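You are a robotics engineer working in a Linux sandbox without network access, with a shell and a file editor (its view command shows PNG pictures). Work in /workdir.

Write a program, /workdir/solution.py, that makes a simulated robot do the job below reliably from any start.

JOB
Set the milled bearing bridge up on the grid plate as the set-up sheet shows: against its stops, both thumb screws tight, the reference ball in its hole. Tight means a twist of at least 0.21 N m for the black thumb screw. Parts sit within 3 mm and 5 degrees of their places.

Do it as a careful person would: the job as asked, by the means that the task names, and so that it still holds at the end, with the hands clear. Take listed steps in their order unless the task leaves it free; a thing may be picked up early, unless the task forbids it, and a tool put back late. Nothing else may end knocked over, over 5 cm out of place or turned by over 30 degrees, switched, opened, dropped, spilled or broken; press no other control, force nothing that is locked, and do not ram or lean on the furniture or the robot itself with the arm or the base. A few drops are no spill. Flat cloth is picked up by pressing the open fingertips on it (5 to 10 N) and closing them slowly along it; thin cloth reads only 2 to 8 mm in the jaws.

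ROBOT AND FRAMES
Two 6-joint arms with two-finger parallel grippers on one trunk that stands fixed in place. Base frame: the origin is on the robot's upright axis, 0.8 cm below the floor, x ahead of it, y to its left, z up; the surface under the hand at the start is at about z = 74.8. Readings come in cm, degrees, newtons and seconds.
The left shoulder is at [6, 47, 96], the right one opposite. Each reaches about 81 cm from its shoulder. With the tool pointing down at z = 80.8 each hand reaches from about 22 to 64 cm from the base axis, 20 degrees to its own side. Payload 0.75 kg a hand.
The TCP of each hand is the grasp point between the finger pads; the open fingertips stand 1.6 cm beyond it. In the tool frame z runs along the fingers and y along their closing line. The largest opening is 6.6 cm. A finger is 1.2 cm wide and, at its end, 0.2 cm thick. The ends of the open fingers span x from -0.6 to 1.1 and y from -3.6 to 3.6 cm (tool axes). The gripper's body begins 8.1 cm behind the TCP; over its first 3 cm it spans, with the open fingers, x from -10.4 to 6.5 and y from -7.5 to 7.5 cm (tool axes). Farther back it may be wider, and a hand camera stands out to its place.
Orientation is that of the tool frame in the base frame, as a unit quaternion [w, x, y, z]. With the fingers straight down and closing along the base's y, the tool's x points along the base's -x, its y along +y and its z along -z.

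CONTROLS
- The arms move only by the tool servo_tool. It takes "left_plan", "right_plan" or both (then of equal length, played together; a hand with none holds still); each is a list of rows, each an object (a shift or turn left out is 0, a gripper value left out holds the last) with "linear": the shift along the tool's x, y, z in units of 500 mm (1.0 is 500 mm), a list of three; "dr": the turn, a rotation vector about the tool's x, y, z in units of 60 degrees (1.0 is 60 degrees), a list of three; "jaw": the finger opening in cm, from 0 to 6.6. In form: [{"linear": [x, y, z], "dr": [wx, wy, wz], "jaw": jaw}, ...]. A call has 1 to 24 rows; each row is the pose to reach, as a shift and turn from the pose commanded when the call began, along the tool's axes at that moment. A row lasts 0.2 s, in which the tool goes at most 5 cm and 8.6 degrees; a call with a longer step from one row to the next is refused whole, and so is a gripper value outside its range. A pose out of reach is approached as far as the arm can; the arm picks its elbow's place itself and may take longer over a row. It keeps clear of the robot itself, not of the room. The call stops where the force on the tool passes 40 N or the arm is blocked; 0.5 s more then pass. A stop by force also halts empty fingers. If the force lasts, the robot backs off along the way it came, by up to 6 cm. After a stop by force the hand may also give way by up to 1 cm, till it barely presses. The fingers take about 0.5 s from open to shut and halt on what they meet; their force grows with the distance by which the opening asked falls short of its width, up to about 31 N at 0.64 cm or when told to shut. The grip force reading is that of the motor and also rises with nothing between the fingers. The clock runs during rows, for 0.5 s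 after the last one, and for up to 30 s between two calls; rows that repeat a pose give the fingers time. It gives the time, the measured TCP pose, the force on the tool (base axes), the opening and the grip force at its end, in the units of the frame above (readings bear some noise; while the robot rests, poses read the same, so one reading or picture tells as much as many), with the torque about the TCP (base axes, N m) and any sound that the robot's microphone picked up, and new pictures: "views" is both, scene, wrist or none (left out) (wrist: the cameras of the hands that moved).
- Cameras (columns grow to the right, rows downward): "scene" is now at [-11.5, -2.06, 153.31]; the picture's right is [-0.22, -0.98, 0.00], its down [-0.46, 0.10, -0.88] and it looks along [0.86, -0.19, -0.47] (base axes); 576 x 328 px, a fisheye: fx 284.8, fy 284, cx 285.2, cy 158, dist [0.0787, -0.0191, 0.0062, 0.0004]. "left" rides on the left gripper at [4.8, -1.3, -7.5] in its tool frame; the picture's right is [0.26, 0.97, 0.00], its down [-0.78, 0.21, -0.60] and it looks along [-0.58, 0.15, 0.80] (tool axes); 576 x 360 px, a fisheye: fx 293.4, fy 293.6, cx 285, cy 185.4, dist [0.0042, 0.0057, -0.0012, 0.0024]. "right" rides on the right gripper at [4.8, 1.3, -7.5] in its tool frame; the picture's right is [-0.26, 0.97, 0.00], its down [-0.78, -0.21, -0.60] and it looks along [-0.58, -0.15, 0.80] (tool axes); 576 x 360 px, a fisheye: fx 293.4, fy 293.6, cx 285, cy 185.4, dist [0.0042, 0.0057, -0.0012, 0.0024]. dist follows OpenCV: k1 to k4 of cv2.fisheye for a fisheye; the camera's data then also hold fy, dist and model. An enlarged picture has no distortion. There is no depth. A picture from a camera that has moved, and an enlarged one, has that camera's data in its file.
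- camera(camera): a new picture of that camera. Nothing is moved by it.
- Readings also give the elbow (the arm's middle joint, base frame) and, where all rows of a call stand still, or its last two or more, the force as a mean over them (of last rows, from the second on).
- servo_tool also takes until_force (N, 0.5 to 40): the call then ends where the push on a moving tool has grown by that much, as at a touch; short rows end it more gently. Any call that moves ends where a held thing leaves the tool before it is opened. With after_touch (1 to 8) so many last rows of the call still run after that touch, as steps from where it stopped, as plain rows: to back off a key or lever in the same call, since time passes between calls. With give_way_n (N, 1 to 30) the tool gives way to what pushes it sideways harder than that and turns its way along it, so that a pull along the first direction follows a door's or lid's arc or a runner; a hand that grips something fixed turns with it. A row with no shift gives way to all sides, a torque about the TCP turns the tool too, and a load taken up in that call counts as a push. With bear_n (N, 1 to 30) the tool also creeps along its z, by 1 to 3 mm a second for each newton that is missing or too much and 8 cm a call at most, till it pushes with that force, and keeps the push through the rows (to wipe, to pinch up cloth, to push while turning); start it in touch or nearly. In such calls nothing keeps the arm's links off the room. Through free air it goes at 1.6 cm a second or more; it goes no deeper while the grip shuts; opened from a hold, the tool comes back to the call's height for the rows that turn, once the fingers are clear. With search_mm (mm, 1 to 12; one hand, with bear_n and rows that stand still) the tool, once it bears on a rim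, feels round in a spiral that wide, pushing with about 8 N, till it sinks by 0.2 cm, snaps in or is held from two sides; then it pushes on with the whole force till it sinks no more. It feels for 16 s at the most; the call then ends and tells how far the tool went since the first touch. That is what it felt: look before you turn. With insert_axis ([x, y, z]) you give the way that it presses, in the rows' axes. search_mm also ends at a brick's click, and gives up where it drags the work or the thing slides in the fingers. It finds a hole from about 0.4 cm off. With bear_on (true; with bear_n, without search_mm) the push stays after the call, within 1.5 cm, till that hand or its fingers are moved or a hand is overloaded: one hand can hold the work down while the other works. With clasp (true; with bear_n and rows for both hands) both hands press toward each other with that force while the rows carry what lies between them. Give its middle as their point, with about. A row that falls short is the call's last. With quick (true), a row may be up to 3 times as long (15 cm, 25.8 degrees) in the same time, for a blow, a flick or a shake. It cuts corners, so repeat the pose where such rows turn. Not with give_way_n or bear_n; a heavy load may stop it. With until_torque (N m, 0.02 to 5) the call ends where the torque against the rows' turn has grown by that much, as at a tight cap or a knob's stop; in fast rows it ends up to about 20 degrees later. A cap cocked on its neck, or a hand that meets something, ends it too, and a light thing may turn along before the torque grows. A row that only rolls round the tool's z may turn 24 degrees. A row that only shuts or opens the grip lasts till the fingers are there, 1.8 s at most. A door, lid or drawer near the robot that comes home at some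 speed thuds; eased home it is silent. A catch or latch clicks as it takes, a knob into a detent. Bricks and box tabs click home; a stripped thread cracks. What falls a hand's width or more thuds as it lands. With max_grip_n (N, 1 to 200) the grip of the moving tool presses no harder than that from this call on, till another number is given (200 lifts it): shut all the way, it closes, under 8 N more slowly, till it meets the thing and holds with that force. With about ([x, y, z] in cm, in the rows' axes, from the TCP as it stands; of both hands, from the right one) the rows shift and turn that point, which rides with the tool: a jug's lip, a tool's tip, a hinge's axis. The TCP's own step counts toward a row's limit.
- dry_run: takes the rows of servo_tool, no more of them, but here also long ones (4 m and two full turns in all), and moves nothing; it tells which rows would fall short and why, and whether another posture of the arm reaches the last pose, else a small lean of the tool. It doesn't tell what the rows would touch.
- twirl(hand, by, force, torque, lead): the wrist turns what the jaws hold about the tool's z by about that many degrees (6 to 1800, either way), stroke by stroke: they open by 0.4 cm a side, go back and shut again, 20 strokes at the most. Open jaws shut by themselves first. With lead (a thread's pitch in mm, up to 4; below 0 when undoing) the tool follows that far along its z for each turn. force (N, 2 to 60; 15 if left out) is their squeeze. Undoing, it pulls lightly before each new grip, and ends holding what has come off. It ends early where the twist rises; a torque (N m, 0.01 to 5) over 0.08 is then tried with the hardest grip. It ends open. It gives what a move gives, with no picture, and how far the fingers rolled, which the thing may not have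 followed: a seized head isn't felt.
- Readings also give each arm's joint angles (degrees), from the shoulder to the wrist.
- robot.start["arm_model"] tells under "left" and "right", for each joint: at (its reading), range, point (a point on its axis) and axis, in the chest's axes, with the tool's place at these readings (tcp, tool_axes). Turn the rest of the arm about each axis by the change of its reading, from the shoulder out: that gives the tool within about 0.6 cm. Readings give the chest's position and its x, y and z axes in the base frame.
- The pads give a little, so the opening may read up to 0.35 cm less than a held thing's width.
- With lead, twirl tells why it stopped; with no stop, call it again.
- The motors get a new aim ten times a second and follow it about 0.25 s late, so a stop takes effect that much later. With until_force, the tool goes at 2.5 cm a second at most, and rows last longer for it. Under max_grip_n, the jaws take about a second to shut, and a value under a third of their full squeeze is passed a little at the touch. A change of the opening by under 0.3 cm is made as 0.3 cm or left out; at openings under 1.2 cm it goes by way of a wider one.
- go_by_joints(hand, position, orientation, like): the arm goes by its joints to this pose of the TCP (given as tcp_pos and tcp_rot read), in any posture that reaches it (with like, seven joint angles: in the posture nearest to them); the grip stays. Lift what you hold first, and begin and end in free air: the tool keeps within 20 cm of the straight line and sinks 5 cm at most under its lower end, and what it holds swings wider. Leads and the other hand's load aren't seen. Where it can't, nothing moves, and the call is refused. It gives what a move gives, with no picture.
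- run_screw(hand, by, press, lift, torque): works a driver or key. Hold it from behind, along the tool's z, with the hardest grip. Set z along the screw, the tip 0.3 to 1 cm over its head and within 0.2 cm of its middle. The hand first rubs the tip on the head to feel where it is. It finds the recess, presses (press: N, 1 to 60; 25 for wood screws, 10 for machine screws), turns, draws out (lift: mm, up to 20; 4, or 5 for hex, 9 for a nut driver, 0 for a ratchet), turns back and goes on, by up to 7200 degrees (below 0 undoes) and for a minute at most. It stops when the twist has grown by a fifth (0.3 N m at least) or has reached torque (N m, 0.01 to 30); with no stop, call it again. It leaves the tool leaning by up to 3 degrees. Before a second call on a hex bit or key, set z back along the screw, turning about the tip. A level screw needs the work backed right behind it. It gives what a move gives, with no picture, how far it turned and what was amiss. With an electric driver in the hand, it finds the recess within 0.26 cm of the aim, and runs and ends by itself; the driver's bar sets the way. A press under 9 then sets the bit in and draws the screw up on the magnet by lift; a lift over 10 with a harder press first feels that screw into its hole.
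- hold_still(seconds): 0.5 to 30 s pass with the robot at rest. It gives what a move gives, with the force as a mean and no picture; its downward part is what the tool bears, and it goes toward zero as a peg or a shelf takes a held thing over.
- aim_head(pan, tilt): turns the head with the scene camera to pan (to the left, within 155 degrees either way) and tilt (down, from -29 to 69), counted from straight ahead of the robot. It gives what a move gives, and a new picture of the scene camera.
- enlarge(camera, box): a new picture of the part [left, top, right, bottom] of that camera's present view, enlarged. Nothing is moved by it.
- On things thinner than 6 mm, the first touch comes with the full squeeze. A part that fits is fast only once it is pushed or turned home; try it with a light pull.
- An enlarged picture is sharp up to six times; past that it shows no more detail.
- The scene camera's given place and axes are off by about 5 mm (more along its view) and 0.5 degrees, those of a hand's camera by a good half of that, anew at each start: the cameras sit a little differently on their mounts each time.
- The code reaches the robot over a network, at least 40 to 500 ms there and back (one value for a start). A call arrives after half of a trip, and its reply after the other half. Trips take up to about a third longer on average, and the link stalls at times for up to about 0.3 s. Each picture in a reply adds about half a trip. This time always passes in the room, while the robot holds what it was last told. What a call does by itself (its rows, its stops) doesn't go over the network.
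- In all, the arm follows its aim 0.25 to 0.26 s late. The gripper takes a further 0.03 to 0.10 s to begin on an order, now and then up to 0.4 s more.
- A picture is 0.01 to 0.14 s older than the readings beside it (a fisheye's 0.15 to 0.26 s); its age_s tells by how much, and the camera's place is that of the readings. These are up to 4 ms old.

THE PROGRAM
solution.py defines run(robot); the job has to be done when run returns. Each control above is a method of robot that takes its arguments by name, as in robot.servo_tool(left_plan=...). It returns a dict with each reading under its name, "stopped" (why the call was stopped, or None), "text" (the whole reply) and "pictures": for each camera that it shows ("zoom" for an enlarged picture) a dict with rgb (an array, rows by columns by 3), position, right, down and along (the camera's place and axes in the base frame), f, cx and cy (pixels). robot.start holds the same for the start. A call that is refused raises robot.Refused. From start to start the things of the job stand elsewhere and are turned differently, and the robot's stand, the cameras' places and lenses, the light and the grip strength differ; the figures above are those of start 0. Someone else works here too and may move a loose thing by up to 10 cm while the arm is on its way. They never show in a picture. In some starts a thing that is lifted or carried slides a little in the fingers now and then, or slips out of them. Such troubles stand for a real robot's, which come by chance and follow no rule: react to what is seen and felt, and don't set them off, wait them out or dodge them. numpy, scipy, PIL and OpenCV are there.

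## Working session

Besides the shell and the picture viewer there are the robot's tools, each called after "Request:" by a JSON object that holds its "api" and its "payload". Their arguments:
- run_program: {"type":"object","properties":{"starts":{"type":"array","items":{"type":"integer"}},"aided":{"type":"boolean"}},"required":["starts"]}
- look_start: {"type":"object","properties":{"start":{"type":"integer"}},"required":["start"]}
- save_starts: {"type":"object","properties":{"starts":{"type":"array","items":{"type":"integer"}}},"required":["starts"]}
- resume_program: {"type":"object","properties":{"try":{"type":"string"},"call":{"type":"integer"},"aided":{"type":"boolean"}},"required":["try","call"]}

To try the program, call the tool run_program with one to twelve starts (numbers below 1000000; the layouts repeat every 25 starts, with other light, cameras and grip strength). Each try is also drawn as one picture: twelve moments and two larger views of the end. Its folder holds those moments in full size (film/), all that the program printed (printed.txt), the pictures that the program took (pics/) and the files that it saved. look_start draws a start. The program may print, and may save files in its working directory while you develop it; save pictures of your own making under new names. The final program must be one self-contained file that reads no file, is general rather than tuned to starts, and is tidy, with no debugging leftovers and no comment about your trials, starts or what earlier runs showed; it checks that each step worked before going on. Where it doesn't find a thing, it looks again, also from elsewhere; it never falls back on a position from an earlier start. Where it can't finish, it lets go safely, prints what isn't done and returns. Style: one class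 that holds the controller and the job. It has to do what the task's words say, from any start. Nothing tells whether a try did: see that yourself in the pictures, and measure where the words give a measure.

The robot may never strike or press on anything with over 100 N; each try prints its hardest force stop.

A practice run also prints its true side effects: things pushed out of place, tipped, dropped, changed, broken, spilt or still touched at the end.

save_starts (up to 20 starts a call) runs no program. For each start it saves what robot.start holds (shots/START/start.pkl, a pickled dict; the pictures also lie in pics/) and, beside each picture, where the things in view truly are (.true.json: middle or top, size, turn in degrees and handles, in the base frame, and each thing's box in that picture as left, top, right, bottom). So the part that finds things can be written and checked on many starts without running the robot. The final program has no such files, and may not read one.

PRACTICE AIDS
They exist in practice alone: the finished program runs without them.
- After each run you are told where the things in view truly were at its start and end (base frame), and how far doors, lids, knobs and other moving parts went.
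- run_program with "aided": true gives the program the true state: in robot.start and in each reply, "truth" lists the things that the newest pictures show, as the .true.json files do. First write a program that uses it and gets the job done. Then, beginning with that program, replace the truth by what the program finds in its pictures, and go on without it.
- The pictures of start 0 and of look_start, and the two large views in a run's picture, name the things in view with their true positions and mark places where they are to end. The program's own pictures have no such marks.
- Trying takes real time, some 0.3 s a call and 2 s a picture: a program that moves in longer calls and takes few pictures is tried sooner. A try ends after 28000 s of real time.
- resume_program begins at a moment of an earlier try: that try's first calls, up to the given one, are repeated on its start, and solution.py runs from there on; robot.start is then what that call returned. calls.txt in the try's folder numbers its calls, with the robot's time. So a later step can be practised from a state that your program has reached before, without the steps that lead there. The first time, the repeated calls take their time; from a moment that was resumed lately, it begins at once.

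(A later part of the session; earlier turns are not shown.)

```bash
cd /workdir && ls runs | tail -12; for s in 2 3 4 8 9; do echo == $s; grep -n "stroke" runs/024_start$s/trace.txt | grep -v "None" | cut -c1-200; done; grep -il crack runs/024*/*.txt
```

```text
020_start1
021_start1
022_start1
023_start1
024_start0
024_start15
024_start2
024_start3
024_start4
024_start6
024_start8
024_start9
== 2
198:    #313 stroke 0.2 False turned -71 [ 0.18 -0.21  0.13] 32.7 [(-147.0, 79.8)]
199:    #316 stroke 0.2 False turned -70 [ 0.02 -0.46  0.18] 32.9 [(142.0, 79.7)]
200:    #319 stroke 0.2 False turned -70 [ 0.18 -0.4   0.11] 33.6 [(71.0, 79.7)]
201:    #322 stroke 0.2 False turned -70 [ 0.22 -0.5   0.15] 33.3 [(0.0, 79.7)]
202:    #325 stroke 0.2 False turned -70 [ 0.15 -0.4   0.08] 33.4 [(-71.0, 79.7)]
203:    #328 stroke 0.2 False turned -70 [ 0.16 -0.4   0.08] 32.7 [(-141.0, 79.6)]
204:    #331 stroke 0.2 False turned -70 [ 0.11 -0.43  0.09] 32.8 [(149.0, 79.6)]
205:    #334 stroke 0.2 False turned -70 [ 0.2  -0.24  0.13] 33.0 [(79.0, 79.6)]
206:    #337 stroke 0.2 False turned -70 [ 0.18 -0.3   0.11] 33.3 [(8.0, 79.6)]
207:    #340 stroke 0.2 False turned -70 [ 0.16 -0.24  0.11] 33.1 [(-63.0, 79.5)]
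208:    #343 stroke 0.2 False turned -70 [ 0.23 -0.44  0.09] 33.0 [(-135.0, 79.5)]
209:    #346 stroke 0.2 False turned -70 [ 0.15 -0.39  0.14] 32.7 [(155.0, 79.5)]
210:    #349 stroke 0.2 False turned -70 [ 0.   -0.38  0.07] 33.1 [(85.0, 79.5)]
211:    #352 stroke 0.2 False turned -70 [ 0.16 -0.42  0.1 ] 33.1 [(14.0, 79.4)]
212:    #355 stroke 0.2 False turned -70 [ 0.1  -0.23  0.11] 32.9 [(-56.0, 79.4)]
213:    #358 stroke 0.2 False turned -70 [-0.04 -0.53  0.12] 33.1 [(-129.0, 79.4)]
214:    #361 stroke 0.2 False turned -70 [ 0.2  -0.36  0.09] 33.7 [(161.0, 79.4)]
215:    #364 stroke 0.2 False turned -70 [ 0.19 -0.48  0.18] 32.7 [(90.0, 79.3)]
216:    #367 stroke 0.2 False turned -70 [ 0.07 -0.42  0.09] 33.3 [(19.0, 79.3)]
217:    #370 stroke 0.2 False turned -70 [ 0.02 -0.35  0.08] 32.7 [(-53.0, 79.3)]
218:    #373 stroke 0.2 False turned -69 [ 0.13 -0.34  0.42] 32.4 [(-96.0, 79.3)]
220:    #376 stroke 0.2 True turned -18 [-0.2  -0.2  -0.14] 33.3 [(-98.0, 79.3)]
223:    #381 stroke 0.3 True turned -17 [-0.3  -0.19 -0.17] 32.8 [(-100.0, 79.3)]
226:    #386 stroke 0.4 True turned -21 [-0.2  -0.16 -0.23] 32.5 [(-101.0, 79.3)]
228:    #391 stroke 0.5 False turned -69 [-0.03 -0.43  0.6 ] 33.1 [(-106.0, 79.3)]
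229:    #394 stroke 0.5 False turned -69 [ 0.12 -0.37  0.47] 33.2 [(-110.0, 79.3)]
230:    #397 stroke 0.5 False turned -70 [ 0.19 -0.11  0.1 ] 32.9 [(-115.0, 79.3)]
231:    #400 stroke 0.5 False turned -68 [ 0.   -0.24  0.5 ] 33.2 [(-118.0, 79.3)]
260:    #440 stroke 0.2 False turned -70 [0.45 0.07 0.04] 33.5 [(-132.0, 79.8)]
261:    #443 stroke 0.2 False turned -70 [ 0.43 -0.11  0.1 ] 32.9 [(158.0, 79.7)]
262:    #446 stroke 0.2 False turned -70 [0.39 0.08 0.08] 33.2 [(87.0, 79.7)]
263:    #449 stroke 0.2 False turned -70 [ 0.37 -0.01  0.09] 33.1 [(16.0, 79.7)]
264:    #452 stroke 0.2 False turned -70 [0.35 0.13 0.06] 33.1 [(-55.0, 79.7)]
265:    #455 stroke 0.2 False turned -70 [0.42 0.14 0.09] 32.6 [(-126.0, 79.6)]
266:    #458 stroke 0.2 False turned -70 [0.43 0.12 0.07] 33.0 [(163.0, 79.6)]
267:    #461 stroke 0.2 False turned -70 [0.43 0.15 0.09] 33.2 [(92.0, 79.6)]
268:    #464 stroke 0.2 False turned -71 [0.41 0.12 0.06] 33.2 [(21.0, 79.6)]
269:    #467 stroke 0.2 False turned -71 [0.39 0.12 0.08] 32.9 [(-51.0, 79.5)]
270:    #470 stroke 0.2 False turned -70 [ 0.4  -0.1   0.09] 32.7 [(-122.0, 79.5)]
271:    #473 stroke 0.2 False turned -70 [0.42 0.04 0.05] 32.9 [(166.0, 79.5)]
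272:    #476 stroke 0.2 False turned -71 [ 0.45 -0.1   0.09] 32.8 [(93.0, 79.5)]
273:    #479 stroke 0.2 False turned -71 [ 0.53 -0.08  0.08] 32.5 [(21.0, 79.4)]
274:    #482 stroke 0.2 False turned -70 [0.41 0.1  0.06] 32.6 [(-49.0, 79.4)]
275:    #485 stroke 0.2 False turned -70 [0.46 0.16 0.06] 33.2 [(-121.0, 79.4)]
276:    #488 stroke 0.2 False turned -70 [0.48 0.11 0.09] 33.6 [(168.0, 79.4)]
277:    #491 stroke 0.2 False turned -70 [ 0.34 -0.13  0.1 ] 32.8 [(97.0, 79.3)]
278:    #494 stroke 0.2 False turned -71 [0.46 0.15 0.08] 33.2 [(25.0, 79.3)]
279:    #497 stroke 0.2 False turned -70 [0.46 0.13 0.17] 33.2 [(-46.0, 79.3)]
281:    #500 stroke 0.2 True turned -33 [-0.13 -0.35 -0.21] 33.4 [(-79.0, 79.3)]
284:    #505 stroke 0.3 True turned -20 [-0.04 -0.21 -0.21] 33.0 [(-89.0, 79.3)]
287:    #510 stroke 0.4 True turned -29 [ 0.01 -0.25 -0.15] 33.3 [(-95.0, 79.3)]
289:    #515 stroke 0.5 False turned -69 [0.37 0.06 0.51] 33.2 [(-104.0, 79.3)]
290:    #518 stroke 0.5 False turned -68 [0.33 0.08 0.53] 33.4 [(-111.0, 79.3)]
291:    #521 stroke 0.5 False turned -69 [0.42 0.04 0.48] 33.3 [(-116.0, 79.3)]
292:    #524 stroke 0.5 False turned -69 [ 0.31 -0.01  0.4 ] 32.3 [(-118.0, 79.3)]
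293:    #527 stroke 0.5 False turned -69 [ 0.32 -0.05  0.42] 33.6 [(-120.0, 79.3)]
== 3
216:    #327 stroke 0.2 False turned -70 [-0.09 -0.37  0.02] 23.1 [(-108.0, 79.3)]
217:    #330 stroke 0.2 False turned -70 [ 0.12 -0.46  0.09] 23.2 [(-178.0, 79.2)]
218:    #333 stroke 0.2 False turned -70 [ 0.13 -0.39  0.07] 23.1 [(110.0, 79.2)]
219:    #336 stroke 0.2 False turned -70 [ 0.03 -0.35  0.1 ] 22.7 [(41.0, 79.2)]
220:    #339 stroke 0.2 False turned -70 [ 0.11 -0.38  0.07] 23.0 [(-29.0, 79.2)]
221:    #342 stroke 0.2 False turned -70 [ 0.05 -0.49  0.05] 22.9 [(-101.0, 79.1)]
222:    #345 stroke 0.2 False turned -70 [ 0.05 -0.52  0.04] 22.7 [(-172.0, 79.1)]
223:    #348 stroke 0.2 False turned -70 [ 0.12 -0.51  0.07] 23.0 [(118.0, 79.1)]
224:    #351 stroke 0.2 False turned -70 [ 0.04 -0.5   0.04] 23.2 [(48.0, 79.1)]
225:    #354 stroke 0.2 False turned -70 [ 0.1  -0.51  0.04] 22.7 [(-23.0, 79.0)]
226:    #357 stroke 0.2 False turned -70 [ 0.07 -0.5   0.05] 23.0 [(-93.0, 79.0)]
227:    #360 stroke 0.2 False turned -70 [ 0.09 -0.49  0.01] 23.5 [(-164.0, 79.0)]
228:    #363 stroke 0.2 False turned -70 [ 0.13 -0.41  0.  ] 23.1 [(125.0, 79.0)]
229:    #366 stroke 0.2 False turned -70 [-0.07 -0.39  0.03] 22.9 [(55.0, 78.9)]
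230:    #369 stroke 0.2 False turned -70 [ 0.05 -0.52  0.07] 22.7 [(-15.0, 78.9)]
231:    #372 stroke 0.2 False turned -70 [-0.05 -0.48  0.11] 22.7 [(-85.0, 78.9)]
232:    #375 stroke 0.2 False turned -70 [ 0.14 -0.53  0.05] 23.3 [(-155.0, 78.9)]
233:    #378 stroke 0.2 False turned -70 [ 0.04 -0.52  0.05] 22.7 [(135.0, 78.8)]
234:    #381 stroke 0.2 False turned -70 [ 0.06 -0.48  0.04] 23.0 [(64.0, 78.8)]
235:    #384 stroke 0.2 False turned -70 [ 0.07 -0.51  0.02] 22.6 [(-7.0, 78.8)]
237:    #387 stroke 0.2 True turned -56 [ 0.1   0.26 -0.14] 22.5 [(-63.0, 78.8)]
240:    #392 stroke 0.3 True turned -12 [-0.26 -0.29 -0.09] 23.0 [(-66.0, 78.8)]
242:    #397 stroke 0.4 False turned -68 [ 0.   -0.38  0.31] 23.1 [(-71.0, 78.8)]
243:    #400 stroke 0.4 False turned -68 [ 0.11 -0.38  0.36] 22.6 [(-76.0, 78.8)]
244:    #403 stroke 0.4 False turned -68 [-0.03 -0.19  0.35] 23.5 [(-80.0, 78.8)]
245:    #406 stroke 0.4 False turned -68 [-0.03 -0.17  0.22] 22.4 [(-82.0, 78.8)]
246:    #409 stroke 0.4 False turned -69 [ 0.04 -0.32  0.27] 23.0 [(-85.0, 78.8)]
247:    #412 stroke 0.4 False turned -69 [ 0.02 -0.35  0.28] 23.1 [(-88.0, 78.8)]
271:    #446 stroke 0.2 False turned -71 [0.32 0.04 0.08] 23.2 [(-103.0, 79.3)]
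272:    #449 stroke 0.2 False turned -70 [0.25 0.01 0.08] 22.9 [(-179.0, 79.2)]
273:    #452 stroke 0.2 False turned -70 [0.33 0.06 0.08] 23.0 [(106.0, 79.2)]
274:    #455 stroke 0.2 False turned -70 [0.26 0.11 0.12] 23.2 [(31.0, 79.2)]
275:    #458 stroke 0.2 False turned -71 [ 0.11  0.28 -0.07] 23.4 [(-48.0, 79.2)]
276:    #461 stroke 0.2 False turned -70 [ 0.3  -0.13  0.18] 22.8 [(-122.0, 79.1)]
277:    #464 stroke 0.2 False turned -70 [0.22 0.08 0.06] 22.7 [(164.0, 79.1)]
278:    #467 stroke 0.2 False turned -71 [0.32 0.12 0.11] 22.8 [(84.0, 79.1)]
279:    #470 stroke 0.2 False turned -70 [0.26 0.06 0.06] 23.4 [(11.0, 79.1)]
280:    #473 stroke 0.2 False turned -71 [0.37 0.13 0.1 ] 22.1 [(-68.0, 79.0)]
281:    #476 stroke 0.2 False turned -70 [0.3  0.11 0.09] 23.4 [(-143.0, 79.0)]
282:    #479 stroke 0.2 False turned -70 [0.29 0.03 0.07] 22.6 [(138.0, 79.0)]
283:    #482 stroke 0.2 False turned -71 [0.33 0.08 0.08] 23.4 [(60.0, 79.0)]
284:    #485 stroke 0.2 False turned -70 [0.26 0.09 0.08] 22.8 [(-14.0, 78.9)]
285:    #488 stroke 0.2 False turned -70 [0.4  0.09 0.11] 22.5 [(-92.0, 78.9)]
286:    #491 stroke 0.2 False turned -71 [0.41 0.08 0.12] 23.2 [(-168.0, 78.9)]
287:    #494 stroke 0.2 False turned -71 [0.37 0.06 0.08] 23.0 [(115.0, 78.8)]
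288:    #497 stroke 0.2 False turned -70 [0.42 0.02 0.06] 23.0 [(37.0, 78.8)]
289:    #500 stroke 0.2 False turned -70 [0.36 0.17 0.08] 23.0 [(-41.0, 78.8)]
291:    #503 stroke 0.2 True turned -36 [-0.25  0.08 -0.13] 23.1 [(-84.0, 78.8)]
294:    #508 stroke 0.3 True turned -22 [ 0.08 -0.29 -0.18] 23.2 [(-94.0, 78.8)]
296:    #513 stroke 0.4 False turned -70 [0.24 0.05 0.27] 23.1 [(-100.0, 78.8)]
297:    #516 stroke 0.4 False turned -69 [0.26 0.03 0.34] 22.8 [(-105.0, 78.8)]
298:    #519 stroke 0.4 False turned -69 [0.25 0.04 0.38] 22.9 [(-108.0, 78.8)]
299:    #522 stroke 0.4 False turned -69 [0.3  0.06 0.44] 23.2 [(-110.0, 78.8)]
300:    #525 stroke 0.4 False turned -69 [0.45 0.13 0.57] 22.6 [(-113.0, 78.8)]
301:    #528 stroke 0.4 False turned -69 [0.26 0.05 0.45] 22.7 [(-115.0, 78.8)]
302:    #531 stroke 0.4 False turned -69 [0.26 0.05 0.44] 23.0 [(-116.0, 78.8)]
== 4
210:    #328 stroke 0.2 False turned -68 [ 0.15 -0.24  0.09] 23.1 [(-80.0, 79.2)]
211:    #331 stroke 0.2 False turned -70 [ 0.05 -0.4   0.11] 23.0 [(-153.0, 79.2)]
212:    #334 stroke 0.2 False turned -70 [ 0.07 -0.41  0.13] 22.7 [(135.0, 79.2)]
213:    #337 stroke 0.2 False turned -70 [ 0.03 -0.37  0.14] 23.4 [(65.0, 79.1)]
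214:    #340 stroke 0.2 False turned -70 [-0.11 -0.25  0.17] 22.8 [(-7.0, 79.1)]
215:    #343 stroke 0.2 False turned -70 [ 0.11 -0.35  0.12] 23.2 [(-80.0, 79.1)]
216:    #346 stroke 0.2 False turned -70 [ 0.14 -0.35  0.11] 23.0 [(-151.0, 79.1)]
217:    #349 stroke 0.2 False turned -70 [ 0.11 -0.41  0.15] 23.0 [(137.0, 79.0)]
218:    #352 stroke 0.2 False turned -70 [ 0.06 -0.36  0.11] 23.4 [(67.0, 79.0)]
219:    #355 stroke 0.2 False turned -71 [ 0.09 -0.43  0.09] 22.9 [(-4.0, 79.0)]
220:    #358 stroke 0.2 False turned -70 [ 0.14 -0.38  0.13] 22.8 [(-76.0, 79.0)]
221:    #361 stroke 0.2 False turned -71 [-0.04 -0.37  0.2 ] 23.0 [(-149.0, 78.9)]
222:    #364 stroke 0.2 False turned -70 [ 0.05 -0.33  0.17] 22.7 [(139.0, 78.9)]
223:    #367 stroke 0.2 False turned -70 [ 0.08 -0.42  0.14] 22.5 [(67.0, 78.9)]
224:    #370 stroke 0.2 False turned -70 [ 0.1  -0.37  0.12] 22.6 [(-5.0, 78.9)]
225:    #373 stroke 0.2 False turned -70 [ 0.1  -0.28  0.14] 22.9 [(-77.0, 78.8)]
226:    #376 stroke 0.2 False turned -70 [-0.09 -0.3   0.2 ] 23.0 [(-149.0, 78.8)]
227:    #379 stroke 0.2 False turned -70 [-0.1  -0.33  0.18] 23.2 [(140.0, 78.8)]
228:    #382 stroke 0.2 False turned -70 [ 0.   -0.39  0.08] 23.5 [(68.0, 78.8)]
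229:    #385 stroke 0.2 False turned -69 [ 0.08 -0.32  0.17] 23.3 [(-1.0, 78.7)]
231:    #388 stroke 0.2 True turned -22 [-0.32 -0.24 -0.24] 23.1 [(-15.0, 78.7)]
233:    #393 stroke 0.3 False turned -69 [-0.03 -0.15  0.34] 23.0 [(-29.0, 78.7)]
235:    #396 stroke 0.3 True turned -19 [-0.3  -0.28 -0.13] 23.0 [(-31.0, 78.7)]
237:    #401 stroke 0.4 False turned -69 [ 0.02 -0.36  0.52] 22.7 [(-35.0, 78.7)]
238:    #404 stroke 0.4 False turned -69 [ 0.07 -0.3   0.43] 22.6 [(-37.0, 78.7)]
239:    #407 stroke 0.4 False turned -69 [-0.15 -0.25  0.41] 22.3 [(-40.0, 78.7)]
240:    #410 stroke 0.4 False turned -69 [ 0.06 -0.28  0.37] 22.9 [(-42.0, 78.7)]
241:    #413 stroke 0.4 False turned -69 [-0.03 -0.33  0.23] 24.2 [(-44.0, 78.7)]
265:    #444 stroke 0.2 False turned -71 [ 0.34 -0.07  0.12] 22.5 [(-109.0, 79.2)]
266:    #447 stroke 0.2 False turned -70 [ 0.29 -0.06  0.12] 22.8 [(174.0, 79.2)]
267:    #450 stroke 0.2 False turned -70 [ 0.3  -0.07  0.12] 23.3 [(99.0, 79.2)]
268:    #453 stroke 0.2 False turned -70 [ 0.25 -0.05  0.15] 23.0 [(24.0, 79.1)]
269:    #456 stroke 0.2 False turned -70 [ 0.3  -0.08  0.1 ] 22.9 [(-52.0, 79.1)]
270:    #459 stroke 0.2 False turned -70 [ 0.29 -0.19  0.15] 22.9 [(-127.0, 79.1)]
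271:    #462 stroke 0.2 False turned -70 [ 0.3  -0.2   0.14] 23.2 [(157.0, 79.1)]
272:    #465 stroke 0.2 False turned -70 [ 0.31 -0.06  0.15] 22.6 [(81.0, 79.0)]
273:    #468 stroke 0.2 False turned -70 [0.33 0.   0.09] 22.6 [(8.0, 79.0)]
274:    #471 stroke 0.2 False turned -70 [ 0.24 -0.21  0.1 ] 23.6 [(-69.0, 79.0)]
275:    #474 stroke 0.2 False turned -70 [ 0.5  -0.03  0.12] 23.0 [(-146.0, 78.9)]
276:    #477 stroke 0.2 False turned -70 [ 0.37 -0.15  0.15] 23.1 [(139.0, 78.9)]
277:    #480 stroke 0.2 False turned -70 [ 0.28 -0.13  0.12] 22.9 [(64.0, 78.9)]
278:    #483 stroke 0.2 False turned -71 [ 0.52 -0.12  0.11] 22.6 [(-12.0, 78.9)]
279:    #486 stroke 0.2 False turned -70 [ 0.38 -0.18  0.09] 22.5 [(-87.0, 78.8)]
280:    #489 stroke 0.2 False turned -70 [ 0.3  -0.02  0.11] 23.1 [(-161.0, 78.8)]
281:    #492 stroke 0.2 False turned -70 [ 0.26 -0.18  0.1 ] 23.4 [(125.0, 78.8)]
282:    #495 stroke 0.2 False turned -71 [0.31 0.   0.09] 23.3 [(52.0, 78.8)]
283:    #498 stroke 0.2 False turned -70 [ 0.41 -0.1   0.26] 23.1 [(-25.0, 78.7)]
285:    #501 stroke 0.2 True turned -27 [ 0.12 -0.36 -0.23] 22.8 [(-36.0, 78.7)]
287:    #506 stroke 0.3 False turned -69 [ 0.32 -0.11  0.33] 22.9 [(-45.0, 78.7)]
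289:    #509 stroke 0.3 True turned -20 [ 0.1  -0.32 -0.26] 22.9 [(-46.0, 78.7)]
291:    #514 stroke 0.4 False turned -69 [ 0.38 -0.09  0.43] 22.6 [(-50.0, 78.7)]
292:    #517 stroke 0.4 False turned -69 [ 0.44 -0.14  0.39] 23.0 [(-53.0, 78.7)]
293:    #520 stroke 0.4 False turned -69 [ 0.37 -0.17  0.41] 22.8 [(-55.0, 78.7)]
294:    #523 stroke 0.4 False turned -69 [ 0.35 -0.12  0.34] 22.7 [(-57.0, 78.7)]
295:    #526 stroke 0.4 False turned -69 [ 0.35 -0.1   0.26] 23.2 [(-58.0, 78.7)]
296:    #529 stroke 0.4 False turned -70 [ 0.38 -0.14  0.3 ] 22.9 [(-60.0, 78.7)]
== 8
197:    #318 stroke 0.2 False turned -69 [ 0.32  0.08 -0.06] 32.0 [(-146.0, 79.3)]
198:    #321 stroke 0.2 False turned -70 [-0.04 -0.45  0.1 ] 31.8 [(143.0, 79.2)]
199:    #324 stroke 0.2 False turned -70 [ 0.11 -0.48  0.15] 32.7 [(71.0, 79.2)]
200:    #327 stroke 0.2 False turned -70 [ 0.2  -0.07  0.01] 32.1 [(1.0, 79.2)]
201:    #330 stroke 0.2 False turned -70 [ 0.03 -0.33  0.1 ] 31.4 [(-69.0, 79.2)]
202:    #333 stroke 0.2 False turned -70 [ 0.08 -0.35  0.09] 32.2 [(-140.0, 79.1)]
203:    #336 stroke 0.2 False turned -70 [ 0.04 -0.56  0.11] 31.9 [(148.0, 79.1)]
204:    #339 stroke 0.2 False turned -70 [-0.18 -0.55  0.19] 31.8 [(76.0, 79.1)]
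205:    #342 stroke 0.2 False turned -71 [-0.24 -0.48  0.21] 32.2 [(4.0, 79.1)]
206:    #345 stroke 0.2 False turned -70 [ 0.05 -0.44  0.13] 31.9 [(-67.0, 79.0)]
207:    #348 stroke 0.2 False turned -70 [ 0.01 -0.31  0.11] 31.9 [(-137.0, 79.0)]
208:    #351 stroke 0.2 False turned -71 [ 0.12 -0.49  0.16] 32.2 [(151.0, 79.0)]
209:    #354 stroke 0.2 False turned -70 [ 0.11 -0.53  0.12] 32.1 [(79.0, 79.0)]
210:    #357 stroke 0.2 False turned -70 [ 0.02 -0.52  0.12] 32.3 [(7.0, 78.9)]
211:    #360 stroke 0.2 False turned -70 [ 0.03 -0.6   0.15] 31.6 [(-63.0, 78.9)]
212:    #363 stroke 0.2 False turned -71 [ 0.08 -0.52  0.14] 31.5 [(-134.0, 78.9)]
213:    #366 stroke 0.2 False turned -70 [ 0.12 -0.55  0.13] 31.7 [(154.0, 78.9)]
214:    #369 stroke 0.2 False turned -71 [ 0.09 -0.5   0.13] 32.0 [(82.0, 78.8)]
215:    #372 stroke 0.2 False turned -70 [ 0.02 -0.4   0.14] 31.4 [(10.0, 78.8)]
216:    #375 stroke 0.2 False turned -70 [ 0.07 -0.53  0.13] 31.9 [(-62.0, 78.8)]
217:    #378 stroke 0.2 False turned -69 [ 0.01 -0.49  0.47] 32.3 [(-105.0, 78.8)]
219:    #381 stroke 0.2 True turned -4 [-0.24 -0.1  -0.19] 31.7 [(-105.0, 78.8)]
222:    #386 stroke 0.3 True turned -7 [-0.24 -0.14 -0.21] 31.9 [(-106.0, 78.8)]
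224:    #391 stroke 0.4 False turned -69 [ 0.07 -0.43  0.3 ] 31.9 [(-110.0, 78.8)]
225:    #394 stroke 0.4 False turned -69 [ 0.06 -0.4   0.31] 31.8 [(-114.0, 78.8)]
226:    #397 stroke 0.4 False turned -69 [-0.02 -0.36  0.35] 31.7 [(-116.0, 78.8)]
227:    #400 stroke 0.4 False turned -69 [ 0.02 -0.36  0.36] 32.1 [(-119.0, 78.8)]
228:    #403 stroke 0.4 False turned -69 [ 0.08 -0.4   0.44] 31.9 [(-121.0, 78.8)]
250:    #433 stroke 0.2 False turned -71 [ 0.35 -0.13  0.1 ] 32.1 [(-145.0, 79.3)]
251:    #436 stroke 0.2 False turned -70 [ 0.4  -0.03  0.13] 32.1 [(144.0, 79.2)]
252:    #439 stroke 0.2 False turned -70 [ 0.26 -0.03  0.11] 32.1 [(74.0, 79.2)]
253:    #442 stroke 0.2 False turned -70 [ 0.44 -0.12  0.14] 31.7 [(4.0, 79.2)]
254:    #445 stroke 0.2 False turned -70 [0.34 0.   0.08] 31.7 [(-67.0, 79.2)]
255:    #448 stroke 0.2 False turned -70 [ 0.37 -0.04  0.09] 32.2 [(-138.0, 79.1)]
256:    #451 stroke 0.2 False turned -70 [ 0.45 -0.17  0.13] 32.0 [(150.0, 79.1)]
257:    #454 stroke 0.2 False turned -70 [0.42 0.01 0.08] 32.3 [(79.0, 79.1)]
258:    #457 stroke 0.2 False turned -70 [ 0.42 -0.12  0.07] 32.1 [(8.0, 79.1)]
259:    #460 stroke 0.2 False turned -70 [ 0.31 -0.08  0.11] 31.9 [(-62.0, 79.0)]
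260:    #463 stroke 0.2 False turned -70 [ 0.33 -0.09  0.07] 32.3 [(-133.0, 79.0)]
261:    #466 stroke 0.2 False turned -70 [ 0.37 -0.13  0.04] 32.1 [(156.0, 79.0)]
262:    #469 stroke 0.2 False turned -70 [ 0.49 -0.11  0.08] 32.2 [(85.0, 79.0)]
263:    #472 stroke 0.2 False turned -70 [0.32 0.02 0.08] 31.8 [(14.0, 78.9)]
264:    #475 stroke 0.2 False turned -70 [ 0.39 -0.09  0.11] 31.8 [(-57.0, 78.9)]
265:    #478 stroke 0.2 False turned -70 [ 0.45 -0.08  0.07] 32.0 [(-127.0, 78.9)]
266:    #481 stroke 0.2 False turned -70 [ 0.32 -0.05  0.06] 31.6 [(163.0, 78.9)]
267:    #484 stroke 0.2 False turned -70 [ 0.3  -0.08  0.06] 32.2 [(92.0, 78.8)]
268:    #487 stroke 0.2 False turned -70 [ 0.48 -0.19  0.11] 31.9 [(22.0, 78.8)]
269:    #490 stroke 0.2 False turned -70 [ 0.37 -0.13  0.08] 31.8 [(-50.0, 78.8)]
270:    #493 stroke 0.2 False turned -69 [ 0.41 -0.09  0.4 ] 32.2 [(-99.0, 78.8)]
272:    #496 stroke 0.2 True turned -29 [ 0.   -0.35 -0.18] 32.2 [(-101.0, 78.8)]
275:    #501 stroke 0.3 True turned -31 [ 0.13 -0.29 -0.13] 32.0 [(-103.0, 78.8)]
277:    #506 stroke 0.4 False turned -69 [ 0.34 -0.07  0.31] 31.8 [(-106.0, 78.8)]
278:    #509 stroke 0.4 False turned -69 [ 0.27 -0.18  0.36] 31.9 [(-109.0, 78.8)]
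279:    #512 stroke 0.4 False turned -69 [ 0.36 -0.06  0.37] 32.0 [(-111.0, 78.8)]
280:    #515 stroke 0.4 False turned -69 [0.18 0.   0.39] 32.2 [(-114.0, 78.8)]
281:    #518 stroke 0.4 False turned -68 [ 0.39 -0.05  0.5 ] 31.8 [(-116.0, 78.8)]
== 9
225:    #346 stroke 0.2 False turned -56 [-0.07 -0.46  0.18] 33.2 [(-83.0, 79.6)]
226:    #349 stroke 0.2 False turned -56 [ 0.02 -0.28  0.11] 33.4 [(-139.0, 79.5)]
227:    #352 stroke 0.2 False turned -56 [ 0.1  -0.28  0.14] 32.9 [(164.0, 79.5)]
228:    #355 stroke 0.2 False turned -56 [ 0.11 -0.35  0.15] 32.6 [(106.0, 79.5)]
229:    #358 stroke 0.2 False turned -56 [ 0.11 -0.34  0.17] 33.5 [(49.0, 79.5)]
230:    #361 stroke 0.2 False turned -56 [ 0.01 -0.37  0.13] 33.3 [(-8.0, 79.5)]
231:    #364 stroke 0.2 False turned -57 [ 0.04 -0.41  0.14] 32.6 [(-65.0, 79.4)]
232:    #367 stroke 0.2 False turned -56 [ 0.12 -0.38  0.14] 32.6 [(-122.0, 79.4)]
233:    #370 stroke 0.2 False turned -56 [ 0.05 -0.32  0.13] 32.8 [(-179.0, 79.4)]
234:    #373 stroke 0.2 False turned -56 [ 0.15 -0.3   0.14] 32.8 [(125.0, 79.4)]
235:    #376 stroke 0.2 False turned -56 [ 0.12 -0.29  0.13] 33.7 [(68.0, 79.4)]
236:    #379 stroke 0.2 False turned -56 [ 0.15 -0.36  0.14] 32.7 [(11.0, 79.3)]
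237:    #382 stroke 0.2 False turned -56 [ 0.01 -0.32  0.13] 33.1 [(-47.0, 79.3)]
238:    #385 stroke 0.2 False turned -56 [ 0.14 -0.41  0.12] 33.1 [(-103.0, 79.3)]
239:    #388 stroke 0.2 False turned -56 [ 0.13 -0.29  0.16] 33.6 [(-160.0, 79.3)]
240:    #391 stroke 0.2 False turned -56 [ 0.11 -0.33  0.14] 33.2 [(144.0, 79.3)]
241:    #394 stroke 0.2 False turned -56 [-0.02 -0.44  0.13] 33.0 [(87.0, 79.2)]
242:    #397 stroke 0.2 False turned -56 [ 0.07 -0.42  0.15] 33.1 [(31.0, 79.2)]
243:    #400 stroke 0.2 False turned -56 [ 0.14 -0.26  0.09] 32.8 [(-26.0, 79.2)]
244:    #403 stroke 0.2 False turned -56 [ 0.04 -0.41  0.14] 32.8 [(-81.0, 79.2)]
245:    #406 stroke 0.2 False turned -56 [-0.02 -0.42  0.11] 32.6 [(-138.0, 79.2)]
246:    #409 stroke 0.2 False turned -56 [ 0.1  -0.27  0.14] 33.3 [(166.0, 79.1)]
247:    #412 stroke 0.2 False turned -56 [-0.07 -0.4   0.13] 33.2 [(109.0, 79.1)]
248:    #415 stroke 0.2 False turned -56 [ 0.   -0.41  0.13] 32.6 [(53.0, 79.1)]
249:    #418 stroke 0.2 False turned -56 [-0.01 -0.4   0.12] 32.8 [(-4.0, 79.1)]
250:    #421 stroke 0.2 False turned -55 [-0.04 -0.11  0.35] 32.7 [(-52.0, 79.1)]
252:    #424 stroke 0.2 True turned -8 [-0.26 -0.02 -0.24] 33.0 [(-52.0, 79.1)]
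255:    #429 stroke 0.3 True turned -14 [-0.23 -0.24 -0.1 ] 33.3 [(-53.0, 79.1)]
257:    #434 stroke 0.4 False turned -56 [ 0.02 -0.3   0.32] 32.5 [(-57.0, 79.1)]
259:    #437 stroke 0.4 True turned -20 [-0.22 -0.14 -0.14] 32.4 [(-59.0, 79.1)]
261:    #442 stroke 0.5 False turned -55 [ 0.11 -0.39  0.41] 32.7 [(-64.0, 79.1)]
262:    #445 stroke 0.5 False turned -55 [ 0.09 -0.3   0.39] 33.5 [(-67.0, 79.1)]
263:    #448 stroke 0.5 False turned -54 [ 0.14 -0.33  0.56] 33.2 [(-70.0, 79.1)]
264:    #451 stroke 0.5 False turned -55 [ 0.09 -0.33  0.52] 32.5 [(-72.0, 79.1)]
265:    #454 stroke 0.5 False turned -55 [ 0.09 -0.34  0.47] 32.6 [(-75.0, 79.1)]
266:    #457 stroke 0.5 False turned -55 [ 0.09 -0.38  0.45] 33.4 [(-77.0, 79.1)]
291:    #488 stroke 0.2 False turned -71 [0.44 0.   0.12] 32.8 [(-113.0, 79.5)]
292:    #491 stroke 0.2 False turned -70 [ 0.42 -0.17  0.08] 33.4 [(174.0, 79.5)]
293:    #494 stroke 0.2 False turned -71 [ 0.45 -0.07  0.07] 33.1 [(101.0, 79.5)]
294:    #497 stroke 0.2 False turned -70 [ 0.58 -0.1   0.11] 33.0 [(28.0, 79.5)]
295:    #500 stroke 0.2 False turned -70 [ 0.27 -0.04  0.1 ] 32.7 [(-45.0, 79.4)]
296:    #503 stroke 0.2 False turned -71 [ 0.55 -0.11  0.09] 33.1 [(-118.0, 79.4)]
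297:    #506 stroke 0.2 False turned -70 [ 0.54 -0.16  0.13] 32.9 [(168.0, 79.4)]
298:    #509 stroke 0.2 False turned -70 [ 0.54 -0.05  0.1 ] 32.6 [(95.0, 79.4)]
299:    #512 stroke 0.2 False turned -70 [ 0.61 -0.11  0.11] 33.3 [(21.0, 79.3)]
300:    #515 stroke 0.2 False turned -70 [ 0.37 -0.11  0.09] 33.2 [(-53.0, 79.3)]
301:    #518 stroke 0.2 False turned -71 [ 0.51 -0.1   0.08] 33.7 [(-125.0, 79.3)]
302:    #521 stroke 0.2 False turned -70 [ 0.39 -0.02  0.12] 33.2 [(162.0, 79.3)]
303:    #524 stroke 0.2 False turned -70 [ 0.37 -0.23  0.13] 32.6 [(89.0, 79.2)]
304:    #527 stroke 0.2 False turned -71 [ 0.47 -0.12  0.07] 32.6 [(15.0, 79.2)]
305:    #530 stroke 0.2 False turned -71 [ 0.55 -0.09  0.11] 32.9 [(-59.0, 79.2)]
306:    #533 stroke 0.2 False turned -70 [ 0.45 -0.04  0.07] 33.0 [(-133.0, 79.2)]
307:    #536 stroke 0.2 False turned -71 [ 0.57 -0.18  0.08] 33.7 [(154.0, 79.1)]
308:    #539 stroke 0.2 False turned -70 [ 0.33 -0.01  0.1 ] 32.9 [(79.0, 79.1)]
309:    #542 stroke 0.2 False turned -70 [ 0.51 -0.09  0.08] 32.7 [(6.0, 79.1)]
311:    #545 stroke 0.2 True turned -61 [-0.31  0.25 -0.21] 33.0 [(-47.0, 79.1)]
314:    #550 stroke 0.3 True turned -18 [ 0.06 -0.42 -0.2 ] 33.0 [(-49.0, 79.1)]
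316:    #555 stroke 0.4 False turned -68 [ 0.31 -0.04  0.45] 33.1 [(-55.0, 79.1)]
317:    #558 stroke 0.4 False turned -69 [0.01 0.02 0.21] 33.0 [(-59.0, 79.1)]
319:    #561 stroke 0.4 True turned -34 [ 0.12 -0.28 -0.25] 33.5 [(-61.0, 79.1)]
321:    #566 stroke 0.5 False turned -69 [ 0.32 -0.11  0.37] 33.1 [(-64.0, 79.1)]
322:    #569 stroke 0.5 False turned -69 [ 0.37 -0.12  0.49] 32.9 [(-68.0, 79.1)]
323:    #572 stroke 0.5 False turned -68 [ 0.46 -0.09  0.42] 33.1 [(-70.0, 79.1)]
324:    #575 stroke 0.5 False turned -68 [ 0.44 -0.07  0.52] 33.0 [(-72.0, 79.1)]
```

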